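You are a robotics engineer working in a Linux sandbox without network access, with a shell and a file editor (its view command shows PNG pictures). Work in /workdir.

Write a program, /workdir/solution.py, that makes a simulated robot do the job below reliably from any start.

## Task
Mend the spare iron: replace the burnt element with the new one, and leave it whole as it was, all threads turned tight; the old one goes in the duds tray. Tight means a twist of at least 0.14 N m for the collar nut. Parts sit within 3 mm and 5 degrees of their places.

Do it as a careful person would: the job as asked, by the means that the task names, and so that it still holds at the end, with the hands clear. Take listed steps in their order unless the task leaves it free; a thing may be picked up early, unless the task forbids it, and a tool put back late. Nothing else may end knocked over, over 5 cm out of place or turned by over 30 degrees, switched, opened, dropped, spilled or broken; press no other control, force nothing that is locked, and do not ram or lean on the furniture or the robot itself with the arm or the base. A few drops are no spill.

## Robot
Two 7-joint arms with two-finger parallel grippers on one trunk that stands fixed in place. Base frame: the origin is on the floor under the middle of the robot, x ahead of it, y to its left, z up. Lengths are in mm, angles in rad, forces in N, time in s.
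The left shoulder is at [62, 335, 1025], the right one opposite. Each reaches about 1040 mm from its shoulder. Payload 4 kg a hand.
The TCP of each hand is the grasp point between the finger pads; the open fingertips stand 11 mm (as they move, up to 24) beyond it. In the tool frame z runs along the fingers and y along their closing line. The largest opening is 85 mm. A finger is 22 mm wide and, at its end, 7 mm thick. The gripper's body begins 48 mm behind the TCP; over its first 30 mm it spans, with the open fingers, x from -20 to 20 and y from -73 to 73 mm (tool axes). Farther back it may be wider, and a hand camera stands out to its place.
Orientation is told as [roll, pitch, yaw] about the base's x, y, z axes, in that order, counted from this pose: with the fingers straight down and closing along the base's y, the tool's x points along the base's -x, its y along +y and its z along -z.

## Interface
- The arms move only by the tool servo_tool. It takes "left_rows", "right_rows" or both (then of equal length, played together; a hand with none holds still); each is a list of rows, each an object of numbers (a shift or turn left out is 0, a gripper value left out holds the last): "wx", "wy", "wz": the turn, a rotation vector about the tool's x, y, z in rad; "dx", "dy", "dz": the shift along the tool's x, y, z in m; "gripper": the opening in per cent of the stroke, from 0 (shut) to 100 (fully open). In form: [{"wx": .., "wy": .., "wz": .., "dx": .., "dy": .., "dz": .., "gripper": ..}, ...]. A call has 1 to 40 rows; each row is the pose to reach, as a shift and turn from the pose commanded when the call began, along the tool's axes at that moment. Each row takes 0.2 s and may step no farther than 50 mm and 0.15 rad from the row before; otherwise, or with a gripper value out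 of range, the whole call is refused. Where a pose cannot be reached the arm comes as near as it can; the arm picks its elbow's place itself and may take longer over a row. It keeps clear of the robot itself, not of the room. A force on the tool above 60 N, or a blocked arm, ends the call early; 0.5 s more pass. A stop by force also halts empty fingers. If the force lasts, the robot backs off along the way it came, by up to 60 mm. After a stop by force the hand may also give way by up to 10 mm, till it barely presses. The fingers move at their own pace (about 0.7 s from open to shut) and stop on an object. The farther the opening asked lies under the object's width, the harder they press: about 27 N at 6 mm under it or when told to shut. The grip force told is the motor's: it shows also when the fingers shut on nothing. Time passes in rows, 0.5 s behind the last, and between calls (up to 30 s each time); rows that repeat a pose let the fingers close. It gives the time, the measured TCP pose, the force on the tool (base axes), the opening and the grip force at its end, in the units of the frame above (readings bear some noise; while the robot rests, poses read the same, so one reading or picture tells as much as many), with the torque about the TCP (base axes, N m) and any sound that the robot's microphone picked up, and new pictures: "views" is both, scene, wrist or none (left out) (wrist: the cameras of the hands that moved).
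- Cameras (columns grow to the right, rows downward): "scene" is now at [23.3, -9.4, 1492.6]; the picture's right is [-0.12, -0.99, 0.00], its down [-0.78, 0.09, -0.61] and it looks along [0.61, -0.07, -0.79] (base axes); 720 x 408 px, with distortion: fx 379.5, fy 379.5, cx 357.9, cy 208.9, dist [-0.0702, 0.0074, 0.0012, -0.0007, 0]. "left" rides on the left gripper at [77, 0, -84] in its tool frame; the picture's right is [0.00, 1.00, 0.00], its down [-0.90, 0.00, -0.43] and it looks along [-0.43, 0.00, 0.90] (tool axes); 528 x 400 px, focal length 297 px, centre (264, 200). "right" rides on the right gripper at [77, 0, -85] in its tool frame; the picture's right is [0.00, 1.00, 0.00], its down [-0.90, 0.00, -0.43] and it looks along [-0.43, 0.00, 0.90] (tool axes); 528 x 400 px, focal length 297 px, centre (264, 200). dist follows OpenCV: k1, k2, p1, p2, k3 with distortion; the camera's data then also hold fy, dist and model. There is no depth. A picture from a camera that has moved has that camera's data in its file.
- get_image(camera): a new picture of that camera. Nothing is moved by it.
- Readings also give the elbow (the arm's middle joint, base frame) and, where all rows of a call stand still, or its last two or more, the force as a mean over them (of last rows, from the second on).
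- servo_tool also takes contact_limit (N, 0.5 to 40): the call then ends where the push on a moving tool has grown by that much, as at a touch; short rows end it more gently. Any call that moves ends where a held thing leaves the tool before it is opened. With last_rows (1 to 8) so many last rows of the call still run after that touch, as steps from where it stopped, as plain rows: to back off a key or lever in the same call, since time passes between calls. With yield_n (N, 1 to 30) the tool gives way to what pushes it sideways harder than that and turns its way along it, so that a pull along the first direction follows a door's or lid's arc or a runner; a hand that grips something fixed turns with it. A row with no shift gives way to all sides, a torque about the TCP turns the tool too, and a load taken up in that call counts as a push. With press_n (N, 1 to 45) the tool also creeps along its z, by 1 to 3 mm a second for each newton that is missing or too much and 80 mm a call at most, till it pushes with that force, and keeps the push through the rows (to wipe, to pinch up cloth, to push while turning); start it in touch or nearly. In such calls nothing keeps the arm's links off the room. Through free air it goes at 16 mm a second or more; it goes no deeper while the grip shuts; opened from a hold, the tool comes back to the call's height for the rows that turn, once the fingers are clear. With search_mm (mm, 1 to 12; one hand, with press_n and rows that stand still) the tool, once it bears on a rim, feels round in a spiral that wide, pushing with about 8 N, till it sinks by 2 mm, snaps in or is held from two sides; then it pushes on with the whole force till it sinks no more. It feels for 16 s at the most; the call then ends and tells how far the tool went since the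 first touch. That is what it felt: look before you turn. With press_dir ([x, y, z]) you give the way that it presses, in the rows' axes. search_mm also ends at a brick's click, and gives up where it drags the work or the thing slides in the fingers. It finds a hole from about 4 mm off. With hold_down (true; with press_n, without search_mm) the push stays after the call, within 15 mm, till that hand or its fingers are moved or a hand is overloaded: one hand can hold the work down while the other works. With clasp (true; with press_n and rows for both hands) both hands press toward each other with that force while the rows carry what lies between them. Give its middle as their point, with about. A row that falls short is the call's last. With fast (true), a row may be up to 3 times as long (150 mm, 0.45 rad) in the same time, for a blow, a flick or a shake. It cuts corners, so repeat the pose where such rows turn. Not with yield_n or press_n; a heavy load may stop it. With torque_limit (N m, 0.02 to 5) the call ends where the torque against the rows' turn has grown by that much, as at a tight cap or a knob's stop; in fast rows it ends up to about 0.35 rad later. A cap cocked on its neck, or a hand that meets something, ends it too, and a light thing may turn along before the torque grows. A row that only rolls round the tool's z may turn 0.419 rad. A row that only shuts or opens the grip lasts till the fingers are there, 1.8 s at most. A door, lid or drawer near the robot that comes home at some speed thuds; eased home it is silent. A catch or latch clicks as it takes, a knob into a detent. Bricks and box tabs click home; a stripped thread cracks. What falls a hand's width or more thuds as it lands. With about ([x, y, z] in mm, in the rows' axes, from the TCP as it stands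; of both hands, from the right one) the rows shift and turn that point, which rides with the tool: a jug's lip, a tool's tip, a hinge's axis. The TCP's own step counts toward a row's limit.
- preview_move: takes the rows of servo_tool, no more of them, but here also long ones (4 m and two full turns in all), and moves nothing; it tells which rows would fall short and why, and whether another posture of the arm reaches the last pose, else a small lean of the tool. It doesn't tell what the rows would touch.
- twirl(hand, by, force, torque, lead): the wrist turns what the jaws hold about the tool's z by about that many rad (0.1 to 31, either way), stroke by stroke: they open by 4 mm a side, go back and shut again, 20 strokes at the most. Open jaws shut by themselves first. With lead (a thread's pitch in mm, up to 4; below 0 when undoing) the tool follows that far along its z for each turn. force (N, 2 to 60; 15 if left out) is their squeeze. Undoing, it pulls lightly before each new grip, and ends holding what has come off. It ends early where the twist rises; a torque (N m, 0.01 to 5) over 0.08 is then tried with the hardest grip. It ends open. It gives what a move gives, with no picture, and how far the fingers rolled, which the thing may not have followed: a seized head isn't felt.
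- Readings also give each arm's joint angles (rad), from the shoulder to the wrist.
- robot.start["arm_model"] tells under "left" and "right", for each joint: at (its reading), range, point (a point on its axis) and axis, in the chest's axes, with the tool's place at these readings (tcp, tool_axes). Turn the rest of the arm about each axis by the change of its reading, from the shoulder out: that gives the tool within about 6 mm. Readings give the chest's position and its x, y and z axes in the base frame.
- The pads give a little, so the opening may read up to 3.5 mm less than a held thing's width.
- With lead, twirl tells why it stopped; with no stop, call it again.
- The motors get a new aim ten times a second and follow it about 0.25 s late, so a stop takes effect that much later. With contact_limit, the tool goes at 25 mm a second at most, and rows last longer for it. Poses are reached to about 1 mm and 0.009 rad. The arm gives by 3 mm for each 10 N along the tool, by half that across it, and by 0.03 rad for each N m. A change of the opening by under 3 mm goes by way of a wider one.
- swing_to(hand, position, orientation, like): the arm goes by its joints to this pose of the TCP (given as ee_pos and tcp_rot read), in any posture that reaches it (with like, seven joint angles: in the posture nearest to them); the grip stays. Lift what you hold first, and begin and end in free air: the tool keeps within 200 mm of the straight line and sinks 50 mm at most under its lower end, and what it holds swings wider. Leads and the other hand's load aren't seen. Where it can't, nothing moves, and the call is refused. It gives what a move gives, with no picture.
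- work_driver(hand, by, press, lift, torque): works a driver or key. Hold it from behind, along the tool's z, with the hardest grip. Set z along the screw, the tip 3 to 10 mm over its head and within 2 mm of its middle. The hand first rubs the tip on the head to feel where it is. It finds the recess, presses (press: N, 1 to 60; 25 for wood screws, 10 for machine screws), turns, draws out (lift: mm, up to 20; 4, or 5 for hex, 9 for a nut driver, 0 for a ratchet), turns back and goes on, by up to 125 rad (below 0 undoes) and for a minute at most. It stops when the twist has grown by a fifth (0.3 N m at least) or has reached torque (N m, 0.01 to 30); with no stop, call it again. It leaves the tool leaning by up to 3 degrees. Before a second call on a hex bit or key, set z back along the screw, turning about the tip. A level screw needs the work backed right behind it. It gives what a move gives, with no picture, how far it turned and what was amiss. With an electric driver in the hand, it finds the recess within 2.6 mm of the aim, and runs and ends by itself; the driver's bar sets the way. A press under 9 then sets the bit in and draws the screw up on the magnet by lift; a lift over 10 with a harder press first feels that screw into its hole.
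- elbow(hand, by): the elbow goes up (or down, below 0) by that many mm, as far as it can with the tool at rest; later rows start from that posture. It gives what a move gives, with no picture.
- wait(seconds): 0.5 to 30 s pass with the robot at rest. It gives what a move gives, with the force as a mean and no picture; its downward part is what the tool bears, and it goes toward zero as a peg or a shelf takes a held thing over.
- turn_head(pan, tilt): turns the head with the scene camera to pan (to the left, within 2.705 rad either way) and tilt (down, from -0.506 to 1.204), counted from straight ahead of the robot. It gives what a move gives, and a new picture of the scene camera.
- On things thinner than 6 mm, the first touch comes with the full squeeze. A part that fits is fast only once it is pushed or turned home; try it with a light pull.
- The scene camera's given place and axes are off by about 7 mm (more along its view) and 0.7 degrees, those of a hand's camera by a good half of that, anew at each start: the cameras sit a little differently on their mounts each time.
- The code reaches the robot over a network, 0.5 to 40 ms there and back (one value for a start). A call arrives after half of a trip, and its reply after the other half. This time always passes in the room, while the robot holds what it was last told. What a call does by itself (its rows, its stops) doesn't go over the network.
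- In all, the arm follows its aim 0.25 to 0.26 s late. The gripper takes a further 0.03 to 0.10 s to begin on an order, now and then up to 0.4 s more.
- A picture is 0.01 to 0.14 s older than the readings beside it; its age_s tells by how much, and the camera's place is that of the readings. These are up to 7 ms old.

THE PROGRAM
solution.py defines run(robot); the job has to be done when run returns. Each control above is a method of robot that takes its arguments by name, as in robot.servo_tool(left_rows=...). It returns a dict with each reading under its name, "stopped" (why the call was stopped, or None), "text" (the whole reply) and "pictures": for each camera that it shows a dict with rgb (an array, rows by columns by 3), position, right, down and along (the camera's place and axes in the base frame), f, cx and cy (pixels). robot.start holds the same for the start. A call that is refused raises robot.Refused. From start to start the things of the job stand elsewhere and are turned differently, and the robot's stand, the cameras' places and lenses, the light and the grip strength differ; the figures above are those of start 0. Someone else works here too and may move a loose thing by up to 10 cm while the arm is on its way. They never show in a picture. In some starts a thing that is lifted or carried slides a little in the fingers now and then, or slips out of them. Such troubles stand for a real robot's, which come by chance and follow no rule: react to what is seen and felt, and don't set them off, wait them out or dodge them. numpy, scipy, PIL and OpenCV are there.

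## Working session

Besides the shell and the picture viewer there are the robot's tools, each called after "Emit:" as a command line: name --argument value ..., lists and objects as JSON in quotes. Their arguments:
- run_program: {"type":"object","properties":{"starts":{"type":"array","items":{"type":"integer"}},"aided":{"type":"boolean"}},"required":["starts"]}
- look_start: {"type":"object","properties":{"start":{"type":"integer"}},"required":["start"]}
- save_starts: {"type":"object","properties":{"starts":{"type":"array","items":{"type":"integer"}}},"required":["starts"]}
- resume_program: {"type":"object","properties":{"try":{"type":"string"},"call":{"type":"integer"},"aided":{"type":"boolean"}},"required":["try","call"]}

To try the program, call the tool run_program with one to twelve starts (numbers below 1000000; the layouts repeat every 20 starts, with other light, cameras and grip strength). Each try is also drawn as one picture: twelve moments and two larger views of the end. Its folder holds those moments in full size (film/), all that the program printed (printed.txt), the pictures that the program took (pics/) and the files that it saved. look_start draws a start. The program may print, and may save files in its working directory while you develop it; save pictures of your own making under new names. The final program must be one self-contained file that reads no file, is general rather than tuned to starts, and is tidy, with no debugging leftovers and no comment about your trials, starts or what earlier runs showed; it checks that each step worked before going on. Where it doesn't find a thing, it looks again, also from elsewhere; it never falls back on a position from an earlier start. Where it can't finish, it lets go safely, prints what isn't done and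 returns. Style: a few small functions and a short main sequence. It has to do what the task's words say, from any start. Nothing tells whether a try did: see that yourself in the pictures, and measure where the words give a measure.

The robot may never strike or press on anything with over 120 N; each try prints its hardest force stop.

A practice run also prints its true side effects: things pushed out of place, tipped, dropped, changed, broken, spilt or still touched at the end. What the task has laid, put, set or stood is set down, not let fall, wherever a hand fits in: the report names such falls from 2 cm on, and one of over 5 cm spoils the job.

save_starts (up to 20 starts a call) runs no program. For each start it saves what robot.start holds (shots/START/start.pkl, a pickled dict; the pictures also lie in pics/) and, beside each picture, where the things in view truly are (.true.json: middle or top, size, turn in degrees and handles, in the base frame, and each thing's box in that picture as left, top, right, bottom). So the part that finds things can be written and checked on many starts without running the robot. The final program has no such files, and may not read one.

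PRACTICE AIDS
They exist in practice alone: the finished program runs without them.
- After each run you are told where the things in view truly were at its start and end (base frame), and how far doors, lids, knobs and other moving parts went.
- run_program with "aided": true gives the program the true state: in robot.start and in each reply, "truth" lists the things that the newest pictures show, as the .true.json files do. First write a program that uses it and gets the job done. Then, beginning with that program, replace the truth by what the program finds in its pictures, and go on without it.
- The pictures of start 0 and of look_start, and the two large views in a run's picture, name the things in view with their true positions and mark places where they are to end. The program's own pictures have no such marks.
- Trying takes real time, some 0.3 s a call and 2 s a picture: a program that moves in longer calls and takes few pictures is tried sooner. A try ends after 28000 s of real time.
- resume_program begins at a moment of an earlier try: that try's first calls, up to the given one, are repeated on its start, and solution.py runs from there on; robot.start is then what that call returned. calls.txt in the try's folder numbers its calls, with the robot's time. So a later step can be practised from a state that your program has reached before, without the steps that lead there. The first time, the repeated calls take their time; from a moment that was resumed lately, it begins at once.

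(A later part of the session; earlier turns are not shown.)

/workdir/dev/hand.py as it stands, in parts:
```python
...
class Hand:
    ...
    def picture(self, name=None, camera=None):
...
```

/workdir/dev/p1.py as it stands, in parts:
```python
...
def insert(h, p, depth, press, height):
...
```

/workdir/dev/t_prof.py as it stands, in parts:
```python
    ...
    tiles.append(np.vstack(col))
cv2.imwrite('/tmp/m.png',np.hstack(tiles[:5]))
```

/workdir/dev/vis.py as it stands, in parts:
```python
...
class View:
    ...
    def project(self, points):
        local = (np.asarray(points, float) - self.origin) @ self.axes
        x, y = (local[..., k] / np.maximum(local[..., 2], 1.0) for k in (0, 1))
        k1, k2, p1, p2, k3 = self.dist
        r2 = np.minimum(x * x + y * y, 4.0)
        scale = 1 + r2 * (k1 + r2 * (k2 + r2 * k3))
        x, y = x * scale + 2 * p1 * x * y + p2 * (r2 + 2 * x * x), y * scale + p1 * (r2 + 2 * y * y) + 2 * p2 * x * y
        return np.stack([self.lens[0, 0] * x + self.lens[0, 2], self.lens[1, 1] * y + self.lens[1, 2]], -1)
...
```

```bash
cd /workdir; cat > dev/t_col.py <<'E'
import sys, glob, pickle, json; sys.path.insert(0,'dev')
from vis import *
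def samp(img,px): 
    px=px.reshape(1,-1,2).astype(np.float32)
    return cv2.remap(img,px[...,0],px[...,1],cv2.INTER_LINEAR)[0]
def feat(rgb):
    l=np.log(rgb.astype(np.float32)+4)
    return np.stack([l[...,0]-l[...,1],l[...,1]-l[...,2],l.mean(-1)],-1)
def rect(c,yaw,a,b,z):
    u=np.array([np.cos(yaw),np.sin(yaw)]); v=np.array([-u[1],u[0]])
    A,B=np.meshgrid(a,b); return np.c_[c[0]+A.ravel()*u[0]+B.ravel()*v[0],c[1]+A.ravel()*u[1]+B.ravel()*v[1],0*A.ravel()+z]
def show(tag,P,T,m=np.zeros(6)):
    v=View(P,m); F=feat(v.rgb); T={t['name']:t for t in T}
    out={}
    c=T['collar nut']['centre'] if 'collar nut' in T else None
    def med(pts):
        px=v.project(pts); ok=(px>0).all(1)&(px[:,0]<F.shape[1]-1)&(px[:,1]<F.shape[0]-1)
        return np.median(samp(F,px[ok]),0) if ok.sum()>2 else np.full(3,np.nan)
    if c is None: return
    bench=med(rect([c[0],c[1]-80],0,np.arange(-100,100,5),np.arange(-250,250,5),780))
    out['bench']=bench; out['all']=np.median(F.reshape(-1,3),0)-bench
    out['green']=med(rect(c,0,np.arange(-40,-20,4),np.arange(-40,40,4),795))-bench
    out['blue']=med(np.array([[c[0],c[1],z] for z in range(862,885,3)]))-bench
    if 'duds' in T: out['tray']=med(rect(T['duds']['top'],0,np.arange(-30,30,4),np.arange(-30,30,4),784))-bench
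    if 'iron parts block' in T:
        b=T['iron parts block']; out['wood']=med(rect(b['centre'],np.radians(b['yaw']),np.arange(-15,15,4),np.arange(-80,80,4),796))-bench
    print(tag,' '.join(f'{k}{np.round(x,2)}' for k,x in out.items()))
np.set_printoptions(linewidth=250,suppress=True,formatter={'float':lambda x:'%5.2f'%x})
for i in range(20):
    S=pickle.load(open(f'shots/{i}/start.pkl','rb')); T=json.load(open(f'shots/{i}/pics/000_scene.true.json'))['things']
    show('%2d'%i,S['pictures']['scene'],T)
C=pickle.load(open('dev/cal.pkl','rb'))
for d in C:
    D=pickle.load(open(f'{d}/cal3.pkl','rb')); show(d[-3:],D['P'],D['truth'],C[d][0])
E
python dev/t_col.py
```

```text
 0 bench[ 0.16  0.19  4.59] all[-0.06 -0.08 -0.25] green[-0.37 -0.04 -0.22] blue[-0.50 -0.52 -0.54] tray[ 0.09  0.73  0.16] wood[ 0.10  0.20  0.27]
 1 bench[ 0.12  0.20  4.57] all[-0.11 -0.12 -0.19] green[-0.35 -0.05 -0.17] blue[-0.55 -0.51 -0.59] tray[ 0.10  0.76  0.11] wood[ 0.10  0.17  0.42]
 2 bench[ 0.13  0.16  4.82] all[-0.09 -0.11 -0.29] green[-0.33 -0.05 -0.16] blue[-0.53 -0.52 -0.64] tray[ 0.10  0.75  0.11] wood[ 0.10  0.19  0.21]
 3 bench[ 0.12  0.19  4.67] all[-0.10 -0.13 -0.22] green[-0.33 -0.05 -0.07] blue[-0.46 -0.47 -0.82] tray[ 0.10  0.75  0.14] wood[ 0.10  0.16  0.42]
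 4 bench[ 0.13  0.22  4.74] all[-0.10 -0.12 -0.17] green[-0.35 -0.04 -0.07] blue[-0.55 -0.55 -0.47] tray[ 0.10  0.80  0.10] wood[ 0.10  0.18  0.34]
 5 bench[ 0.13  0.18  4.86] all[-0.10 -0.13 -0.17] green[-0.34 -0.05 -0.00] blue[-0.54 -0.50 -0.51] tray[ 0.10  0.79  0.04] wood[ 0.04  0.16  0.46]
 6 bench[ 0.13  0.19  4.73] all[-0.09 -0.12 -0.20] green[-0.34 -0.05 -0.08] blue[-0.53 -0.55 -0.58] tray[ 0.10  0.79  0.10] wood[ 0.09  0.16  0.40]
 7 bench[ 0.14  0.19  4.71] all[-0.08 -0.11 -0.25] green[-0.35 -0.04 -0.21] blue[-0.34 -0.44 -0.70] tray[ 0.10  0.74  0.16] wood[ 0.10  0.18  0.28]
 8 bench[ 0.19  0.24  4.90] all[-0.07 -0.10 -0.28] green[-0.34 -0.04 -0.31] blue[-0.20 -0.27 -1.19] tray[ 0.09  0.72  0.13] wood[ 0.10  0.18  0.29]
 9 bench[ 0.09  0.11  4.54] all[-0.09 -0.10 -0.23] green[-0.36 -0.05 -0.10] blue[-0.42 -0.45 -0.58] tray[ 0.10  0.80  0.11] wood[ 0.10  0.18  0.40]
10 bench[ 0.16  0.19  4.85] all[-0.10 -0.12 -0.21] green[-0.34 -0.05 -0.11] blue[-0.57 -0.50 -0.66] tray[ 0.05  0.75  0.24] wood[ 0.10  0.18  0.33]
11 bench[ 0.16  0.23  4.78] all[-0.06 -0.10 -0.15] green[-0.35 -0.04 -0.27] blue[-0.54 -0.52 -0.62] tray[ 0.10  0.75  0.13] wood[ 0.11  0.20  0.21]
12 bench[ 0.17  0.21  4.71] all[-0.10 -0.12 -0.20] green[-0.34 -0.05 -0.15] blue[-0.33 -0.39 -1.07] tray[ 0.10  0.73  0.05] wood[ 0.09  0.17  0.44]
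13 bench[ 0.14  0.17  4.63] all[-0.10 -0.12 -0.16] green[-0.34 -0.04 -0.02] blue[-0.34 -0.13 -0.17] tray[ 0.10  0.78  0.06] wood[ 0.09  0.18  0.45]
14 bench[ 0.16  0.19  4.50] all[-0.10 -0.12 -0.15] green[-0.34 -0.05 -0.10] blue[-0.27 -0.38 -0.70] tray[ 0.09  0.75  0.24] wood[ 0.10  0.19  0.41]
15 bench[ 0.15  0.16  4.94] all[-0.08 -0.11 -0.32] green[-0.06 -0.01 -0.19] blue[-0.47 -0.30 -0.70] tray[ 0.09  0.72  0.11] wood[ 0.10  0.18  0.15]
16 bench[ 0.17  0.26  4.68] all[-0.10 -0.12 -0.20] green[-0.34 -0.06 -0.06] blue[-0.52 -0.51 -0.53] tray[ 0.08  0.76  0.23] wood[ 0.09  0.17  0.41]
17 bench[ 0.17  0.19  4.79] all[-0.08 -0.09 -0.30] green[-0.34 -0.05 -0.05] blue[-0.53 -0.51 -0.49] tray[ 0.07  0.67  0.28] wood[ 0.10  0.18  0.36]
18 bench[ 0.15  0.19  4.73] all[-0.09 -0.11 -0.23] green[-0.32 -0.06 -0.06] blue[-0.48 -0.50 -0.55] tray[ 0.09  0.71  0.18] wood[ 0.08  0.15  0.43]
19 bench[ 0.12  0.21  4.78] all[-0.10 -0.12 -0.30] green[-0.34 -0.05 -0.12] blue[-0.49 -0.48 -0.65] tray[ 0.10  0.80  0.10] wood[ 0.09  0.17  0.40]
rt1 bench[ 0.12  0.16  4.84] all[-0.04 -0.04 -0.18] green[-0.24 -0.09  0.05] blue[-0.07 -0.31 -0.60] tray[ 0.07  0.61  0.25] wood[ 0.09  0.17  0.19]
t10 bench[ 0.17  0.19  4.79] all[-0.04 -0.04 -0.10] green[-0.24 -0.09  0.05] blue[-0.01 -0.02 -0.49] tray[ 0.07  0.61  0.25] wood[ 0.09  0.16  0.10]
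t11 bench[ 0.16  0.22  4.89] all[-0.03 -0.03 -0.16] green[-0.23 -0.09 -0.02] blue[-0.04 -0.17 -0.66] tray[ 0.04  0.54  0.27] wood[ 0.10  0.17 -0.12]
t12 bench[ 0.22  0.22  4.77] all[-0.03 -0.04 -0.19] green[-0.22 -0.10  0.03] blue[-0.00 -0.12 -0.72] tray[ 0.01  0.50  0.27] wood[ 0.10  0.17 -0.22]
t15 bench[ 0.12  0.14  5.00] all[-0.03 -0.04 -0.17] green[-0.22 -0.09  0.01] blue[-0.08 -0.34 -0.63] tray[-0.01  0.52  0.25] wood[ 0.12  0.20 -0.11]
t17 bench[ 0.18  0.19  4.80] all[-0.04 -0.03 -0.17] green[-0.25 -0.10  0.05] blue[-0.14 -0.15  0.67] tray[ 0.05  0.52  0.30] wood[ 0.11  0.19 -0.05]
t18 bench[ 0.16  0.19  4.99] all[-0.05 -0.05 -0.18] green[-0.22 -0.10  0.06] blue[-0.03 -0.02 -0.20] tray[-0.05  0.61  0.21] wood[ 0.10  0.16  0.07]
rt3 bench[ 0.17  0.20  4.86] all[-0.04 -0.04 -0.17] green[-0.22 -0.10  0.10] blue[ 0.05  0.00 -0.22] tray[ 0.05  0.60  0.26] wood[ 0.09  0.16  0.16]
rt5 bench[ 0.13  0.18  4.53] all[-0.04 -0.04 -0.22] green[-0.24 -0.10  0.02] blue[-0.01 -0.04 -0.39] tray[ 0.04  0.57  0.25] wood[ 0.11  0.19  0.04]
rt8 bench[ 0.21  0.18  4.88] all[-0.03 -0.04 -0.24] green[-0.23 -0.09 -0.02] blue[-0.01 -0.23 -0.59] tray[ 0.01  0.48  0.29] wood[ 0.12  0.19 -0.15]
```

```bash
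cd /workdir; cat > dev/showp.py <<'E'
import sys,pickle,cv2,numpy as np,argparse
a=argparse.ArgumentParser(); a.add_argument('files',nargs='+'); a.add_argument('-c',type=int,default=3); a.add_argument('-s',type=float,default=1.0); a=a.parse_args()
ims=[]
for f in a.files:
    D=pickle.load(open(f,'rb')); im=(D['P'] if 'P' in D else D['pictures']['scene'] if 'pictures' in D else D)['rgb'][:,:,::-1].copy()
    im=cv2.resize(im,None,fx=a.s,fy=a.s,interpolation=cv2.INTER_CUBIC if a.s>=1 else cv2.INTER_AREA)
    cv2.putText(im,'/'.join(f.split('/')[-2:])[:-4],(3,12),0,0.4,(0,255,255),1); ims.append(im)
h=max(i.shape[0] for i in ims); w=max(i.shape[1] for i in ims)
W=np.zeros((((len(ims)+a.c-1)//a.c)*h,a.c*w,3),np.uint8)
for k,im in enumerate(ims): W[(k//a.c)*h:(k//a.c)*h+im.shape[0],(k%a.c)*w:(k%a.c)*w+im.shape[1]]=im
cv2.imwrite('/tmp/m.png',W)
E
python dev/showp.py runs/012_start{1,15}/{cal3,blk0,blk4,pre_newelement_837,ins_steelbarrel_842,tray}.pkl -c 3
```

```text
(no output)
```

View /tmp/m.png

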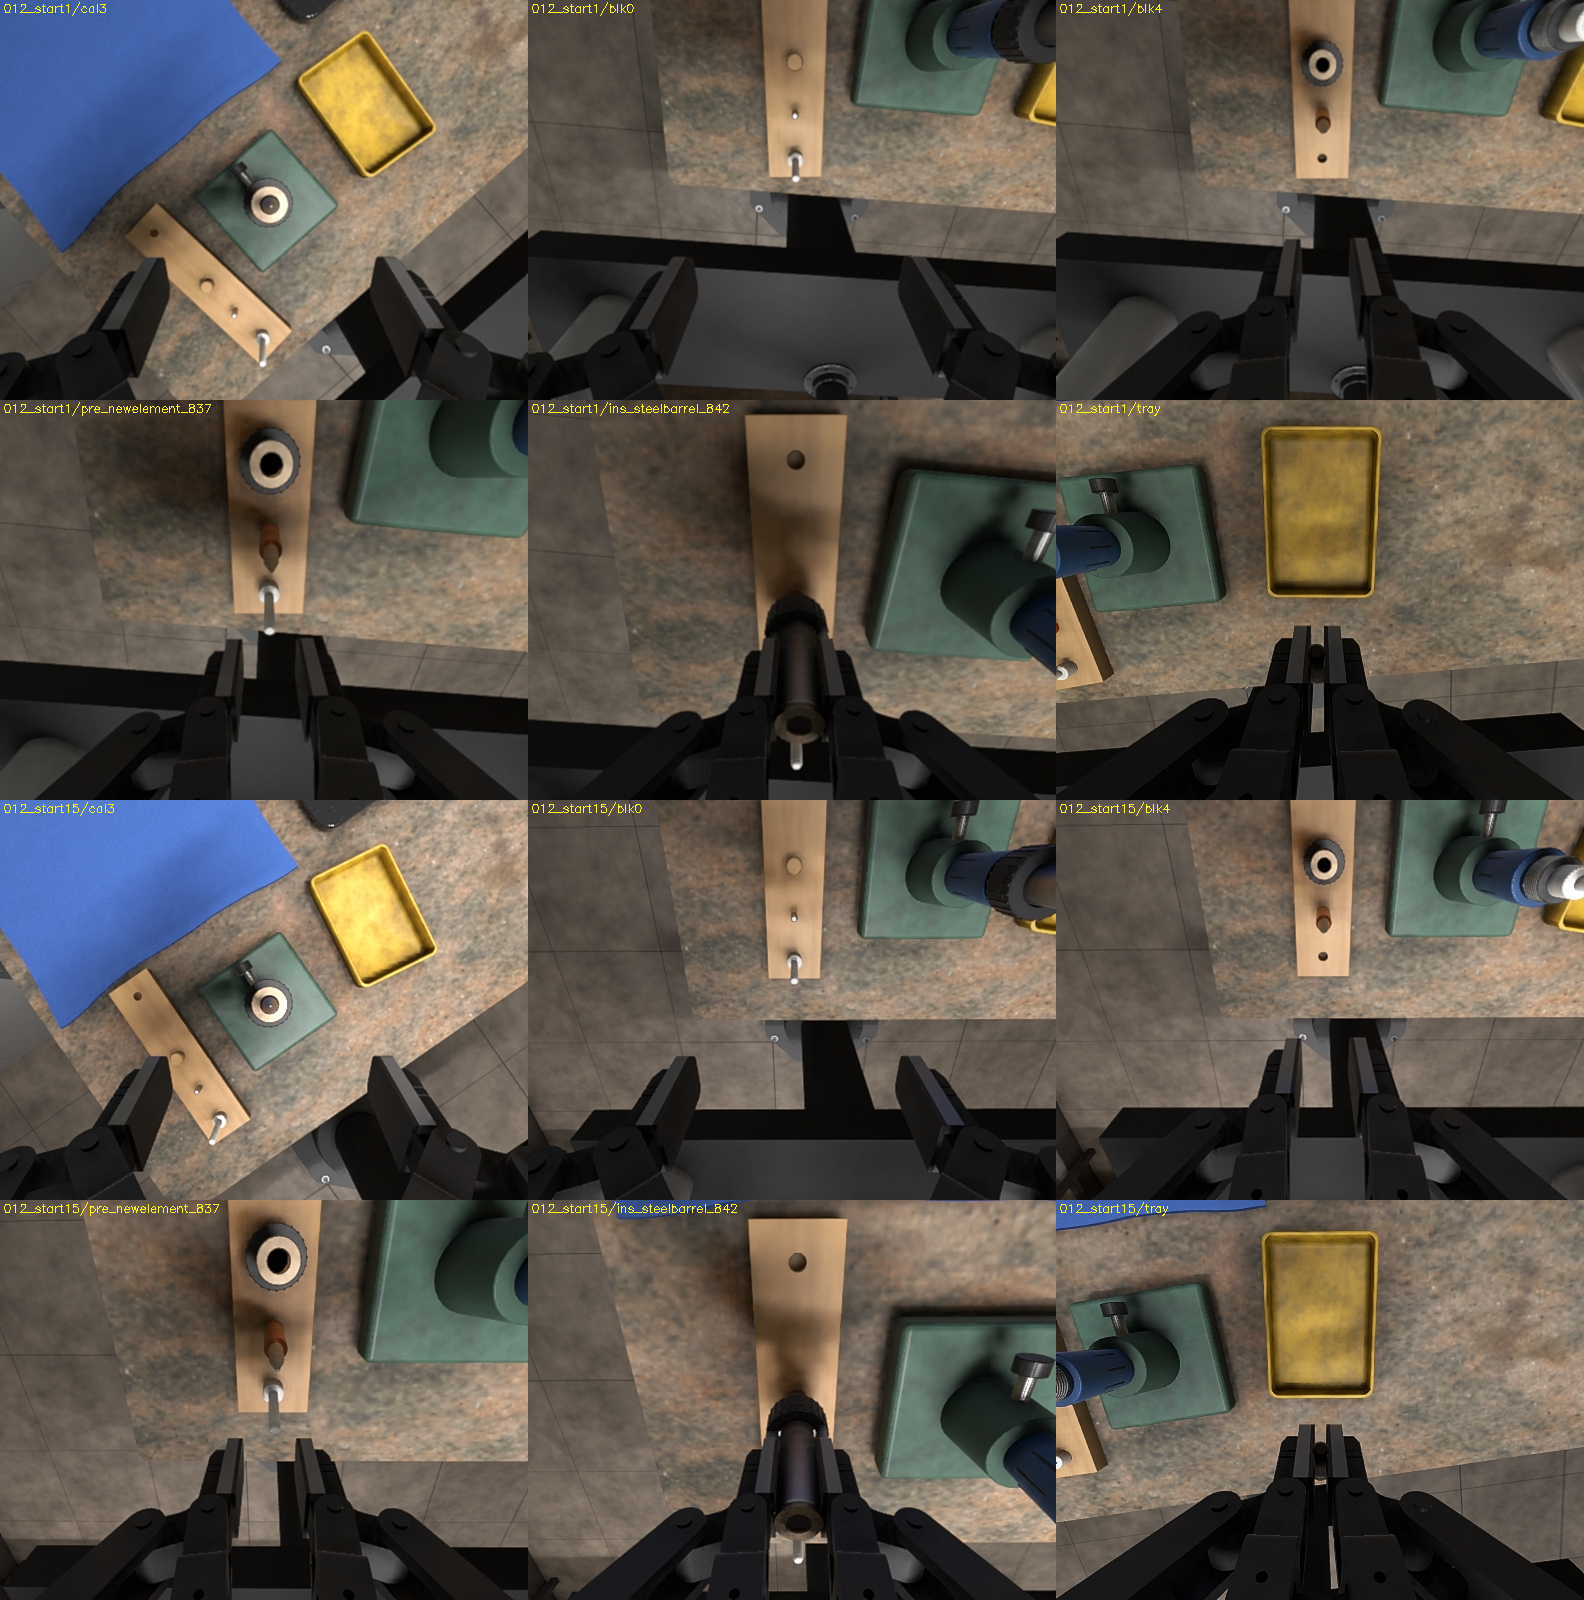

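```bash
cd /workdir; cat > dev/vis2.py <<'E'
import cv2
import numpy as np
from scipy.optimize import least_squares
from scipy.spatial.transform import Rotation

def heading(yaw):
    return np.array([np.cos(yaw), np.sin(yaw)])

def turned(points, yaw):
    return np.asarray(points, float) @ Rotation.from_euler('z', yaw).as_matrix().T

class View:
    def __init__(self, picture, mount=np.zeros(6)):
        self.rgb = picture['rgb']
        axes = np.array([picture[k] for k in ('right', 'down', 'along')], float).T
        self.origin = np.array(picture['position'], float) + axes @ mount[:3]
        self.axes = axes @ Rotation.from_rotvec(mount[3:] / 100).as_matrix()
        self.lens = np.array([[picture['f'], 0, picture['cx'] - 0.5], [0, picture.get('fy', picture['f']), picture['cy'] - 0.5], [0, 0, 1]])
        self.dist = np.array(picture.get('dist', np.zeros(5)), float)
    def project(self, points):
        local = (np.asarray(points, float) - self.origin) @ self.axes
        x, y = (local[..., k] / np.maximum(local[..., 2], 1.0) for k in (0, 1))
        k1, k2, p1, p2, k3 = self.dist
        r2 = np.minimum(x * x + y * y, 4.0)
        scale = 1 + r2 * (k1 + r2 * (k2 + r2 * k3))
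        x, y = x * scale + 2 * p1 * x * y + p2 * (r2 + 2 * x * x), y * scale + p1 * (r2 + 2 * y * y) + 2 * p2 * x * y
        return np.stack([x, y], -1) * np.diag(self.lens)[:2] + self.lens[:2, 2]
    def sample(self, image, points, outside=0.0):
        pixels = self.project(points).astype(np.float32)
        return cv2.remap(image.astype(np.float32), pixels, None, cv2.INTER_LINEAR, borderValue=outside)
    def on_plane(self, pixels, z):
        flat = cv2.undistortPoints(np.asarray(pixels, float).reshape(-1, 1, 2), self.lens, self.dist)[:, 0]
        rays = np.c_[flat, np.ones(len(flat))] @ self.axes.T
        return self.origin + rays * ((z - self.origin[2]) / rays[:, 2:])
    def shade(self, name):
        logs = np.log(self.rgb + 4.0)
        red, yellow = (d - np.median(d) for d in (logs[..., 0] - logs[..., 1], logs[..., 1] - logs[..., 2]))
        ramp = lambda value, low, high: np.clip((value - low) / (high - low), 0, 1)
        if name == 'green': return ramp(-red, 0.06, 0.16) * ramp(yellow, -0.25, -0.12)
        if name == 'blue': return ramp(-yellow, 0.1, 0.25)
        if name == 'yellow': return ramp(yellow, 0.35, 0.55)
        if name == 'wood': return ramp(red + yellow, 0.1, 0.5) * ramp(-yellow, -0.6, -0.45)

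def find_box(view, colour, size, z, around, reach, bonus=None):
    step = 3.0
    span = np.arange(-reach - 100, reach + 100, step)
    grid = np.stack(np.meshgrid(span + around[0], span + around[1], [z], indexing='ij'), -1)[:, :, 0]
    top = view.sample(view.shade(colour), grid)
    extra = np.where(np.linalg.norm(grid[..., :2] - around, axis=-1) < reach, 0.0, -9.0)
    if bonus: extra += bonus(grid)
    cells = np.stack(np.meshgrid(*[np.arange(-44, 45) * step] * 2, [0], indexing='ij'), -1)[:, :, 0]
    best = (-9.0, None)
    for yaw in np.arange(-np.pi / 2, np.pi / 2, 0.05):
        beyond = (np.abs(turned(cells, -yaw)[..., :2]) - np.array(size) / 2).max(-1)
        inside, rim = beyond < 0, (beyond >= 0) & (beyond < 18)
        score = cv2.filter2D(top, -1, inside / inside.sum() - rim / rim.sum()) + extra
        if score.max() > best[0]:
            best = (score.max(), np.r_[grid.reshape(-1, 3)[score.argmax(), :2], yaw])
    return best
E
cat > dev/t_coarse.py <<'E'
import sys, glob, pickle, json,time; sys.path.insert(0,'dev')
from vis2 import *
np.set_printoptions(linewidth=250,suppress=True,formatter={'float':lambda x:'%6.1f'%x})
def err(f,t,per=180):
    c=t.get('centre',t.get('top')); return np.r_[f[:2]-c[:2],(np.degrees(f[2])-t['yaw']-90+per/2)%per-per/2]
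for i in range(20):
    S=pickle.load(open(f'shots/{i}/start.pkl','rb')); T={t['name']:t for t in json.load(open(f'shots/{i}/pics/000_scene.true.json'))['things']}
    v=View(S['pictures']['scene']); t0=time.time()
    s,f=find_box(v,'green',(110,110),795,np.array([500,0]),450,lambda g:0.3*v.sample(v.shade('blue'),g+[0,0,85]))
    s2,f2=find_box(v,'wood',(200,50),796,f[:2],320)
    s3,f3=find_box(v,'yellow',(130,90),800,f[:2],320)
    print(i,'%.2f'%s,err(f,T['collar nut'],90),'%.2f'%s2,err(f2,T['iron parts block']),'%.2f'%s3,err(f3,T['duds']),round(time.time()-t0,1))
E
python dev/t_coarse.py
```

```text
0 1.19 [   3.0    7.0    0.0] 0.59 [  -7.0    3.0   -0.2] 0.87 [  -2.0    9.0   -0.3] 1.5
1 1.14 [   1.0   -2.0    0.0] 0.49 [  27.0   -3.0   -0.5] 0.84 [   1.0   -3.0   -0.9] 1.5
2 1.16 [   8.0   -2.0   -1.2] 0.55 [   2.0   -7.0   -0.1] 0.86 [   6.0    4.0   -1.4] 1.5
3 1.15 [  -3.0    2.0    0.0] 0.48 [  -6.0    6.0   -1.6] 0.76 [  -5.0    1.0    0.1] 1.4
4 1.17 [   2.0    2.0   -1.2] 0.51 [  -5.0   -2.0   -0.8] 0.86 [  -2.0    2.0    0.3] 1.4
5 1.16 [   2.0   -6.0   -1.2] 0.42 [  -4.0   -6.0    1.8] 0.89 [   4.0   -4.0   -0.1] 1.4
6 1.18 [   7.0   -1.0    0.0] 0.54 [  -1.0    1.0   -0.5] 0.83 [   2.0    3.0   -1.1] 1.4
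7 1.17 [  -4.0   -8.0   -1.2] 0.53 [ -11.0  -12.0   -0.9] 0.87 [  -5.0   -6.0   -0.9] 1.4
8 1.17 [ -12.0    5.0   -1.2] 0.51 [ -18.0    2.0    0.8] 0.89 [ -13.0    6.0   -0.4] 1.2
9 1.15 [  -1.0   -8.0    0.0] 0.57 [  -5.0  -14.0   -0.8] 0.90 [   0.0   -7.0   -0.1] 1.0
10 1.17 [   7.0   -7.0    0.0] 0.54 [   0.0   -8.0   -0.2] 0.81 [   6.0   -7.0   -3.1] 1.0
11 1.18 [   3.0   -3.0    0.0] 0.52 [  -9.0   -8.0    0.1] 0.89 [   0.0   -3.0   -1.5] 0.9
12 1.17 [  -8.0    3.0   -1.2] 0.48 [ -15.0   -3.0    0.5] 0.90 [ -10.0    4.0   -1.7] 1.1
13 1.16 [  11.0   16.0    0.0] 0.53 [   7.0   18.0    3.4] 0.84 [  11.0   16.0    0.4] 1.0
14 1.14 [  -6.0    0.0    0.0] 0.54 [  -5.0    6.0   -0.1] 0.82 [  -5.0    1.0   -0.3] 0.9
15 1.16 [  33.0    7.0    0.0] 0.49 [  28.0    5.0   -1.2] 0.82 [  29.0    4.0   -0.8] 1.0
16 1.15 [   0.0   -3.0    0.0] 0.53 [  -3.0   -6.0   -0.7] 0.85 [   3.0   -3.0    0.7] 1.0
17 1.15 [   6.0    0.0    0.0] 0.60 [   1.0   -5.0   -0.3] 0.91 [   5.0   -2.0   -0.2] 1.0
18 1.12 [   2.0   -8.0    0.0] 0.52 [  -2.0   -9.0    1.1] 0.89 [   7.0   -6.0    0.2] 1.0
19 1.15 [  10.0   -8.0    0.0] 0.51 [   8.0   -8.0   -0.7] 0.77 [   5.0   -8.0    0.3] 1.3
```

```bash
cd /workdir; cat >> dev/vis2.py <<'E'

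from scipy.ndimage import gaussian_filter1d

def ring(radius, z, sign=1, centre=0.0):
    angles = np.linspace(0, 2 * np.pi, 48, endpoint=False)
    normals = np.c_[np.cos(angles), np.sin(angles), 0 * angles]
    return np.c_[radius * normals + [centre, 0, z], sign * normals]

def rectangle(size, z):
    edges = []
    for side in range(4):
        half, width = size[side % 2] / 2, size[1 - side % 2] / 2
        for offset in np.arange(3 - width, width - 2.9, 2.0):
            edges.append(turned([[half, offset, z], [1, 0, 0]], side * np.pi / 2).ravel())
    return np.array(edges)

def fit_outline(views, images, outline, place, reaches, contrast):
    place = np.array(place, float)
    for reach in reaches:
        arms, normals = turned(outline[:, :3], place[2]), turned(outline[:, 3:], place[2])
        steps = np.arange(-reach - 2, reach + 2.01, 0.1)
        probes = (arms + [*place[:2], 0])[:, None] + steps[:, None] * normals[:, None]
        profiles = np.vstack([view.sample(image, probes, np.nan) for view, image in zip(views, images)])
        falls = -gaussian_filter1d(profiles, 5, axis=1, order=1)[:, 20:-20] * 12.5
        seen = np.isfinite(falls).all(1)
        falls = np.nan_to_num(falls)
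        offsets, clear = steps[20:-20][falls.argmax(1)], seen & (falls.max(1) > contrast)
        slopes = np.tile(np.c_[normals[:, :2], np.cross(arms, normals)[:, 2] / 100], (len(views), 1))
        misfit = lambda shift: np.r_[(slopes @ shift - offsets)[clear], 0.1 * shift]
        shift = least_squares(misfit, np.zeros(3), loss='cauchy', f_scale=reach / 6).x
        place += shift * [1, 1, 0.01]
    agreed = clear & (np.abs(slopes @ shift - offsets) < 0.7)
    return place, agreed, seen, (offsets - slopes @ shift)
E
cat > dev/t_fit.py <<'E'
import sys, glob, pickle, json,time; sys.path.insert(0,'dev')
from vis2 import *
np.set_printoptions(linewidth=250,suppress=True,formatter={'float':lambda x:'%5.1f'%x})
C=pickle.load(open('dev/cal.pkl','rb'))
rng=np.random.default_rng(0)
print('iron')
for d,(m,h) in C.items():
    Ds=[pickle.load(open(f'{d}/cal{k}.pkl','rb')) for k in range(5)]
    c=np.array([t for t in Ds[3]['truth'] if t['name']=='collar nut'][0]['centre'])
    out=''
    for ks in ((1,),(2,),(3,),(1,2,3)):
        V=[View(Ds[k]['P'],m) for k in ks]
        O=np.vstack([ring(8.6,h+196),ring(4.5,h+196,-1),ring(15.7,h+142,-1)])
        p,a,s,o=fit_outline(V,[np.log(v.rgb.mean(2)+4) for v in V],O,np.r_[c[:2]+rng.uniform(-2.5,2.5,2),0],(4,2,1.2),0.1)
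        a=a.reshape(len(ks),3,48); o=o.reshape(len(ks),3,48)
        out+=f' {np.round(p[:2]-c[:2],2)} {np.round(a.mean((0,2))*10).astype(int)}'
    print(d[-3:],out,np.median(o,(0,2)))
print('block')
for name in 'blk0 blk1 blk2 blk3 blk4 ins_steelbarrel_842 ins_hollowbit_832 pre_newelement_837 pre_hollowbit_832 pre_steelbarrel_842'.split():
    print(name)
    for d,(m,h) in list(C.items()):
        D=pickle.load(open(f'{d}/{name}.pkl','rb')); v=View(D['P'],m)
        t=[t for t in D['truth'] if t['name']=='iron parts block'][0]; c=np.r_[t['centre'][:2],np.radians(t['yaw']+90)]
        O=rectangle((200,50),h+16)
        img=v.rgb[...,0].astype(float)-v.rgb[...,2]
        p,a,s,o=fit_outline([v],[img],O,c+np.r_[rng.uniform(-3,3,2),rng.uniform(-.02,.02)],(6,3,1.5),8)
        e=turned(np.r_[p[:2]-c[:2],0],-c[2])[:2]
        sides=[(O[:,3:5]@heading(k*np.pi/2))>0.9 for k in range(4)]
        print('  ',d[-3:],e,'%.1f'%np.degrees(p[2]-c[2]),[f'{a[k].sum()}/{s[k].sum()}' for k in sides],np.array([np.median(o[k&a]) if (k&a).any() else np.nan for k in sides]))
E
python dev/t_fit.py
```

```text
iron
rt1  [  0.2  -0.2] [10 10  2] [  0.1   0.2] [10  8  7] [  0.1  -0.1] [10 10  7] [  0.1  -0.1] [10  9  5] [ -0.1  -0.1  -0.5]
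t10  [  0.3  -0.1] [10 10  8] [  0.3   0.3] [10  9 10] [  0.4   0.1] [10 10 10] [  0.4   0.1] [10 10  8] [ -0.3  -0.2  -0.4]
t11  [  0.2  -0.3] [10 10  2] [ -0.1   0.1] [10  8  6] [  0.2  -0.0] [10 10  7] [  0.1  -0.1] [10 10  5] [ -0.1  -0.0  -0.6]
t12  [ -0.4   0.6] [10 10  3] [ -0.1  -0.3] [10  8  5] [ -0.3   0.1] [10 10  5] [ -0.2   0.0] [10  9  4] [ -0.2  -0.2  -0.8]
t15  [ -0.2   0.1] [10 10  2] [ -0.1  -0.3] [10 10  6] [ -0.1  -0.1] [10 10  5] [ -0.1  -0.1] [10 10  4] [ -0.1  -0.1  -0.7]
t17  [  0.2  -0.1] [10 10  5] [  0.2   0.2] [10 10  5] [  0.2   0.4] [10 10  7] [  0.2   0.1] [10 10  6] [ -0.2  -0.2  -0.6]
t18  [ -0.1   0.7] [10 10  0] [ -0.1   0.0] [8 4 8] [ -0.2   0.5] [10 10  4] [ -0.1   0.6] [9 9 4] [  0.0  -0.1  -0.7]
rt3  [  0.4  -0.2] [10 10  0] [  0.2  -0.4] [8 5 9] [  0.3  -0.1] [10 10  5] [  0.3  -0.2] [9 8 4] [ -0.0  -0.1  -0.6]
rt5  [  0.3  -0.1] [10 10  2] [  0.1  -0.3] [10  9  6] [  0.2  -0.1] [10 10  6] [  0.2  -0.2] [10 10  5] [ -0.1  -0.2  -0.7]
rt8  [  0.2  -0.5] [10 10  5] [ -0.0  -0.0] [10 10  7] [  0.1  -0.2] [10 10  9] [  0.1  -0.3] [10 10  7] [ -0.3  -0.0  -0.4]
block
blk0
   rt1 [  0.6  -0.5] 0.2 ['0/0', '70/70', '18/23', '70/70'] [  nan   0.0   0.0   0.0]
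   t10 [  1.0   0.2] -0.3 ['0/0', '65/65', '20/23', '65/65'] [  nan  -0.2  -0.0  -0.2]
   t11 [ -0.2   0.5] 0.0 ['0/0', '69/69', '23/23', '69/69'] [  nan   0.1  -0.0   0.1]
   t12 [ -0.7   0.4] 0.5 ['0/0', '71/71', '20/23', '71/71'] [  nan  -0.0   0.0   0.0]
   t15 [ -0.2  -0.5] -0.6 ['0/0', '72/72', '20/23', '72/72'] [  nan   0.1  -0.0   0.1]
   t17 [ -0.1   0.1] -0.3 ['0/0', '66/66', '20/23', '66/66'] [  nan  -0.0   0.0  -0.0]
   t18 [ -1.1  -0.3] -0.6 ['0/0', '68/68', '20/23', '40/68'] [  nan   0.1   0.0   0.2]
   rt3 [  0.2  -0.7] 0.0 ['0/0', '67/67', '20/23', '67/67'] [  nan   0.1  -0.0   0.1]
   rt5 [  0.2   0.3] 0.3 ['0/0', '67/67', '19/23', '67/67'] [  nan   0.1   0.0   0.1]
   rt8 [  0.6   0.2] -0.3 ['0/0', '71/71', '22/23', '71/71'] [  nan  -0.2  -0.1  -0.2]
blk1
   rt1 [  1.0  -0.7] 0.1 ['0/0', '70/70', '19/23', '70/70'] [  nan  -0.0   0.0   0.0]
   t10 [  1.2   0.4] -0.3 ['0/0', '65/65', '20/23', '65/65'] [  nan  -0.2   0.0  -0.2]
   t11 [ -0.1   0.5] 0.0 ['0/0', '69/69', '23/23', '69/69'] [  nan   0.1  -0.0   0.1]
   t12 [ -0.5   0.3] 0.5 ['0/0', '71/71', '19/23', '71/71'] [  nan   0.0  -0.0  -0.0]
   t15 [  0.0  -0.7] -0.5 ['0/0', '71/71', '20/23', '71/71'] [  nan   0.1  -0.0   0.1]
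   t17 [  0.0   0.4] -0.3 ['0/0', '67/67', '22/23', '67/67'] [  nan  -0.0   0.0  -0.0]
   t18 [ -1.0  -0.1] -0.5 ['0/0', '68/68', '20/23', '52/67'] [  nan   0.2   0.0   0.2]
   rt3 [ -0.1  -0.5] -0.0 ['0/0', '69/69', '22/23', '69/69'] [  nan   0.2  -0.0   0.2]
   rt5 [ -0.3   0.3] 0.3 ['0/0', '68/68', '20/23', '68/68'] [  nan   0.1  -0.0   0.1]
   rt8 [  0.5   0.0] -0.3 ['0/0', '72/72', '20/23', '72/72'] [  nan  -0.2  -0.0  -0.2]
blk2
   rt1 [  0.5  -0.6] 0.2 ['0/0', '70/70', '20/23', '70/70'] [  nan   0.0   0.0   0.0]
   t10 [  0.1   0.1] -0.3 ['0/0', '66/66', '21/23', '66/66'] [  nan  -0.2  -0.0  -0.2]
   t11 [ -0.2   0.5] -0.0 ['0/0', '69/69', '20/23', '69/69'] [  nan   0.1   0.0   0.1]
   t12 [ -0.2   0.5] 0.5 ['0/0', '71/71', '19/23', '71/71'] [  nan  -0.0  -0.0   0.0]
   t15 [ -0.8  -0.4] -0.6 ['0/0', '72/72', '20/23', '72/72'] [  nan   0.1  -0.0   0.1]
   t17 [  0.5   0.5] -0.2 ['0/0', '65/65', '20/23', '65/65'] [  nan  -0.0  -0.0  -0.0]
   t18 [ -0.1  -0.2] -0.3 ['0/0', '68/68', '21/23', '67/67'] [  nan   0.2  -0.0   0.3]
   rt3 [  0.0  -0.5] 0.0 ['0/0', '69/69', '20/23', '69/69'] [  nan   0.2  -0.0   0.2]
   rt5 [ -0.3  -0.1] 0.4 ['0/0', '67/67', '19/23', '67/67'] [  nan   0.2   0.0   0.1]
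   rt8 [ -0.0   0.1] -0.3 ['0/0', '72/72', '21/23', '72/72'] [  nan  -0.2   0.0  -0.2]
blk3
   rt1 [ -0.4  -0.4] 0.1 ['0/0', '71/71', '20/23', '71/71'] [  nan   0.1   0.0   0.0]
   t10 [  0.3   0.3] 0.5 ['0/0', '66/66', '21/23', '66/66'] [  nan  -0.2  -0.0  -0.2]
   t11 [  0.2   0.3] 0.1 ['0/0', '70/70', '20/23', '70/70'] [  nan   0.1   0.0   0.1]
   t12 [ -0.9   0.2] 0.5 ['0/0', '71/71', '19/23', '71/71'] [  nan  -0.0  -0.0   0.0]
   t15 [ -0.7  -0.8] -0.4 ['0/0', '71/71', '20/23', '71/71'] [  nan   0.2   0.0   0.1]
   t17 [ -0.5   0.2] -0.3 ['0/0', '67/67', '21/23', '67/67'] [  nan  -0.1  -0.0  -0.0]
   t18 [ -0.3  -0.5] -0.1 ['0/0', '67/67', '21/23', '67/67'] [  nan   0.3  -0.0   0.2]
   rt3 [ -0.3  -0.1] -0.2 ['0/0', '66/66', '19/23', '66/66'] [  nan   0.1   0.0   0.1]
   rt5 [  0.3   0.1] -0.3 ['0/0', '67/67', '20/23', '67/67'] [  nan   0.2   0.0   0.1]
   rt8 [  0.7  -0.1] -0.2 ['0/0', '69/69', '21/23', '69/69'] [  nan  -0.2   0.0  -0.2]
blk4
   rt1 [  0.1  -0.2] 0.0 ['0/0', '70/70', '23/23', '70/70'] [  nan   0.0   0.0   0.0]
   t10 [  0.4   0.6] 0.3 ['0/0', '66/66', '23/23', '66/66'] [  nan  -0.2  -0.0  -0.2]
   t11 [  0.1   0.3] -0.1 ['0/0', '70/70', '23/23', '70/70'] [  nan   0.1  -0.0   0.1]
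   t12 [ -0.4   0.6] 0.2 ['0/0', '71/71', '23/23', '72/72'] [  nan   0.0  -0.0  -0.0]
   t15 [ -0.3  -0.5] -0.5 ['0/0', '71/71', '23/23', '70/70'] [  nan   0.1  -0.1   0.1]
   t17 [ -0.3   0.5] -0.5 ['0/0', '66/66', '23/23', '66/66'] [  nan  -0.0  -0.0   0.0]
   t18 [ -0.3  -0.4] -0.5 ['0/0', '67/67', '23/23', '43/67'] [  nan   0.1   0.0   0.3]
   rt3 [ -0.3   0.1] -0.3 ['0/0', '66/66', '23/23', '67/67'] [  nan   0.2  -0.0   0.2]
   rt5 [ -0.3   0.3] -0.3 ['0/0', '68/68', '23/23', '68/68'] [  nan   0.2   0.0   0.2]
   rt8 [  0.6  -0.2] -0.2 ['0/0', '72/72', '23/23', '72/72'] [  nan  -0.2  -0.0  -0.2]
ins_steelbarrel_842
   rt1 [  0.1  -0.2] 0.2 ['23/23', '64/98', '0/23', '63/98'] [  0.0  -0.2   nan  -0.2]
   t10 [  1.8   0.6] -0.3 ['0/0', '40/96', '0/23', '61/96'] [  nan  -0.6   nan  -0.1]
   t11 [ -0.6   0.1] 0.0 ['23/23', '68/98', '0/23', '63/98'] [ -0.0  -0.2   nan  -0.1]
   t12 [  2.8   0.0] 0.5 ['0/0', '67/98', '0/23', '63/98'] [  nan  -0.1   nan  -0.1]
   t15 [  0.2  -0.4] -0.5 ['23/23', '67/98', '0/23', '66/98'] [ -0.0   0.0   nan  -0.0]
   t17 [  0.7   0.2] -0.3 ['0/0', '63/98', '0/23', '63/98'] [  nan  -0.1   nan  -0.1]
   t18 [ -2.2   0.5] -0.3 ['0/0', '61/98', '0/23', '65/98'] [  nan   0.1   nan   0.1]
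   rt3 [ -0.6  -0.4] 0.1 ['0/0', '57/98', '0/23', '66/98'] [  nan   0.1   nan   0.1]
   rt5 [ -0.1  -0.0] 0.4 ['0/0', '53/97', '0/23', '64/97'] [  nan   0.1   nan   0.1]
   rt8 [ -1.0   0.4] -0.2 ['23/23', '10/98', '0/23', '62/98'] [ -0.0  -0.6   nan  -0.1]
ins_hollowbit_832
   rt1 [  1.7  -0.4] 0.2 ['0/0', '64/80', '0/23', '65/80'] [  nan  -0.4   nan  -0.2]
   t10 [ -0.3   0.7] -0.3 ['0/0', '5/77', '3/23', '60/77'] [  nan  -0.6  -0.1  -0.1]
   t11 [  0.5  -0.0] 0.0 ['0/0', '64/79', '0/23', '64/79'] [  nan  -0.2   nan  -0.2]
   t12 [ -2.3  -0.1] 0.5 ['0/0', '66/82', '5/23', '66/82'] [  nan  -0.1  -0.0  -0.1]
   t15 [ -6.4   0.2] -0.7 ['0/0', '67/85', '4/23', '67/85'] [  nan   0.1   0.0   0.1]
   t17 [  3.0   0.5] -0.3 ['0/0', '61/75', '0/23', '61/75'] [  nan  -0.1   nan  -0.1]
   t18 [ -1.3   0.3] -0.3 ['0/0', '61/78', '3/23', '61/78'] [  nan   0.1  -0.1   0.1]
   rt3 [  4.4  -0.2] -0.0 ['0/0', '55/77', '3/23', '60/77'] [  nan   0.1  -0.0   0.0]
   rt5 [ -3.2  -0.2] 0.4 ['0/0', '60/79', '5/23', '61/79'] [  nan   0.1   0.0   0.1]
   rt8 [ -2.3   0.1] 0.2 ['0/0', '39/83', '5/23', '42/83'] [  nan  -0.2  -0.1  -0.2]
pre_newelement_837
   rt1 [  0.3  -0.4] 0.2 ['0/0', '63/63', '19/23', '63/63'] [  nan  -0.2   0.0  -0.1]
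   t10 [  0.6   0.7] 0.9 ['0/0', '57/59', '20/23', '57/59'] [  nan  -0.3  -0.0  -0.3]
   t11 [  0.5   0.1] 0.0 ['0/0', '63/63', '20/23', '63/63'] [  nan  -0.1   0.0  -0.1]
   t12 [ -0.4   0.2] 0.6 ['0/0', '61/63', '19/23', '63/63'] [  nan  -0.1  -0.0  -0.1]
   t15 [ -0.3  -0.6] -0.4 ['0/0', '63/63', '19/23', '63/63'] [  nan   0.0  -0.0  -0.0]
   t17 [ -0.1   0.1] -0.2 ['0/0', '55/59', '20/23', '59/59'] [  nan  -0.1   0.0  -0.1]
   t18 [ -0.0  -0.4] -0.1 ['0/0', '60/60', '20/23', '60/60'] [  nan   0.1  -0.0   0.1]
   rt3 [ -0.2   0.1] -0.2 ['0/0', '59/59', '20/23', '59/59'] [  nan   0.1  -0.0   0.1]
   rt5 [  0.1   0.0] -0.3 ['0/0', '53/59', '19/23', '60/60'] [  nan   0.1  -0.0   0.1]
   rt8 [  1.6  -0.5] -0.5 ['0/0', '61/61', '20/23', '41/61'] [  nan  -0.2  -0.0  -0.4]
pre_hollowbit_832
   rt1 [  0.7  -0.0] 0.0 ['0/0', '72/83', '23/23', '83/83'] [  nan  -0.1  -0.0  -0.1]
   t10 [  1.3   0.8] 0.3 ['0/0', '60/77', '23/23', '78/78'] [  nan  -0.6   0.0  -0.1]
   t11 [  1.0   0.2] -0.0 ['0/0', '71/81', '23/23', '82/82'] [  nan  -0.1   0.0  -0.1]
   t12 [ -0.5   0.5] 0.3 ['0/0', '72/83', '23/23', '83/83'] [  nan  -0.1  -0.0  -0.1]
   t15 [ -0.8  -0.2] -0.5 ['0/0', '84/84', '23/23', '75/84'] [  nan   0.1  -0.0   0.1]
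   t17 [ -0.0   0.6] -0.4 ['0/0', '79/79', '23/23', '79/79'] [  nan  -0.1   0.0  -0.1]
   t18 [  0.1  -0.3] -0.3 ['0/0', '80/80', '23/23', '69/80'] [  nan   0.1   0.0   0.2]
   rt3 [ -0.2   0.1] -0.3 ['0/0', '79/79', '23/23', '67/79'] [  nan   0.0   0.0   0.1]
   rt5 [ -0.5  -0.1] -0.2 ['0/0', '68/79', '22/23', '79/79'] [  nan   0.2  -0.0   0.1]
   rt8 [  2.5  -0.1] -0.2 ['0/0', '33/83', '23/23', '83/83'] [  nan  -0.7   0.0  -0.1]
pre_steelbarrel_842
   rt1 [  1.5  -0.0] 0.0 ['0/23', '95/98', '23/23', '98/98'] [  nan  -0.1  -0.1  -0.1]
   t10 [  2.3  -0.0] 0.4 ['0/0', '95/98', '23/23', '93/98'] [  nan  -0.4   0.0  -0.3]
   t11 [ -0.1   0.5] 0.2 ['23/23', '98/98', '0/23', '98/98'] [ -0.1  -0.1   nan  -0.1]
   t12 [  0.1  -0.8] 0.6 ['23/23', '97/98', '23/23', '98/98'] [ -0.1  -0.1  -0.4  -0.0]
   t15 [ -0.2  -0.5] -0.5 ['23/23', '97/98', '23/23', '98/98'] [  0.0   0.1  -0.1   0.1]
   t17 [  0.4  -0.2] -0.1 ['0/0', '97/98', '23/23', '98/98'] [  nan  -0.1   0.0  -0.1]
   t18 [ -0.6   0.4] -0.2 ['0/0', '97/98', '23/23', '96/98'] [  nan   0.2   0.0   0.2]
   rt3 [  0.3  -0.2] -0.1 ['23/23', '97/98', '23/23', '98/98'] [ -0.0   0.1   0.0   0.1]
   rt5 [ -0.1   0.3] -0.0 ['23/23', '86/98', '23/23', '98/98'] [  0.2   0.2   0.4   0.1]
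   rt8 [ -0.7  -0.2] 0.0 ['23/23', '79/98', '0/23', '92/98'] [ -0.0  -0.3   nan  -0.3]
```

```bash
cd /workdir; cut -c1-230 runs/012_start3/printed.txt; for d in runs/012_*; do grep -A1 'torque stop' $d/printed.txt | tr '\n' ' ' | sed 's/np.float64//g'; echo; done
```

```text
unscrewed after 7
picked steel barrel 17.5 [ 0.1  0.2 -0.4]
    felt [ 0.3  0.  -0.3]
inserted steel barrel [ 0.   0.1 -0.3]
picked hollow copper bit 11.7 [-0.1  0.6 -0.5]
  call 72 lift z=1022.2: heard: pop
    felt [-1.1  1.  -0.7]
inserted hollow copper bit [-0.6  0.1 -0.5]
  call 96 grip z=960.6: heard: snap
picked burnt element 6.3 [-0.4 -0.4  0.1]
  call 97 lift z=1000.6: heard: pop
tray touch [ 426.  -255.5  816.8]
  !! call 103 t=190.4 grip: burnt element moved [ 408. -260.  800.   68.] -> [ 415. -258.  790.   95.] yaw -74.0 hand at [ 426.  -255.5  816.8]
picked new element 6.3 [-1.5 -0.1 -0.7]
    felt [-0.5 -0.7  8.3]
  call 128 search z=954.4: went: [-0.5, 0.3, -0.8] | heard: snap | sank
    felt [-1.3 -0.1 -0.6]
inserted new element [-1.3 -0.1 -0.7]
picked hollow copper bit 11.3 [-0.4 -0.   0.2]
  call 150 feel z=962.2: heard: pop
    felt [ 0.  -0.4  0.2]
inserted hollow copper bit [-0.1 -0.7  0.2]
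picked steel barrel 17.6 [ 0.4 -0.2 -1.1]
    felt [-0.7 -2.1 11.1]
  call 173 search z=971.2: went: [0.4, 0.8, 0.0] | heard: snap | sank
    felt [-0.6 -1.4 11.2]
  call 175 search z=959.2: went: [1.8, 0.7, -12.0] | heard: pop | sank
    felt [ 1.2 -0.4 -0.8]
inserted steel barrel [ 1.2 -0.4 -0.8]
  call 207 stroke z=926.2: stopped in row 16 (left hand): the torque grew by the amount asked
torque stop at 2.9946327686647107
[np.float64(0.17), np.float64(0.24), np.float64(0.43), np.float64(0.42), np.float64(0.36), np.float64(0.35), np.float64(0.39), np.float64(0.26)]
DONE
torque stop at 3.0276097758501654 [(0.1), (0.19), (0.18), (0.4), (0.3), (0.36), (0.19), (0.21)] 
torque stop at 2.9820026009604095 [(0.23), (0.25), (0.21), (0.21), (0.26), (0.31), (0.35), (0.53)] 
torque stop at 2.993310395533182 [(0.14), (0.22), (0.11), (0.26), (0.29), (0.23), (0.33), (0.26)] 
torque stop at 2.955609175449388 [(0.21), (0.16), (0.19), (0.31), (0.5), (0.58), (0.49), (0.55)] 
torque stop at 3.0031058483697457 [(0.24), (0.25), (0.19), (0.13), (0.18), (0.24), (0.28), (0.21)] 
torque stop at 2.973356109899816 [(0.23), (0.24), (0.18), (0.09), (0.08), (0.07), (0.22), (0.17)] -- torque stop at 2.974623319947956 [(0.06), (0.21), (0.22), (0.3), (0.35), (0.29), (0.22), (0.27)] 
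torque stop at 2.974857415875584 [(0.06), (0.19), (0.19), (0.22), (0.2), (0.22), (0.26), (0.18)] 
torque stop at 2.9946327686647107 [(0.17), (0.24), (0.43), (0.42), (0.36), (0.35), (0.39), (0.26)] 
torque stop at 2.9964261397682086 [(0.15), (0.21), (0.13), (0.18), (0.17), (0.3), (0.36), (0.45)] 
torque stop at 2.9942460417092627 [(0.15), (0.23), (0.37), (0.38), (0.29), (0.27), (0.35), (0.28)] 
```

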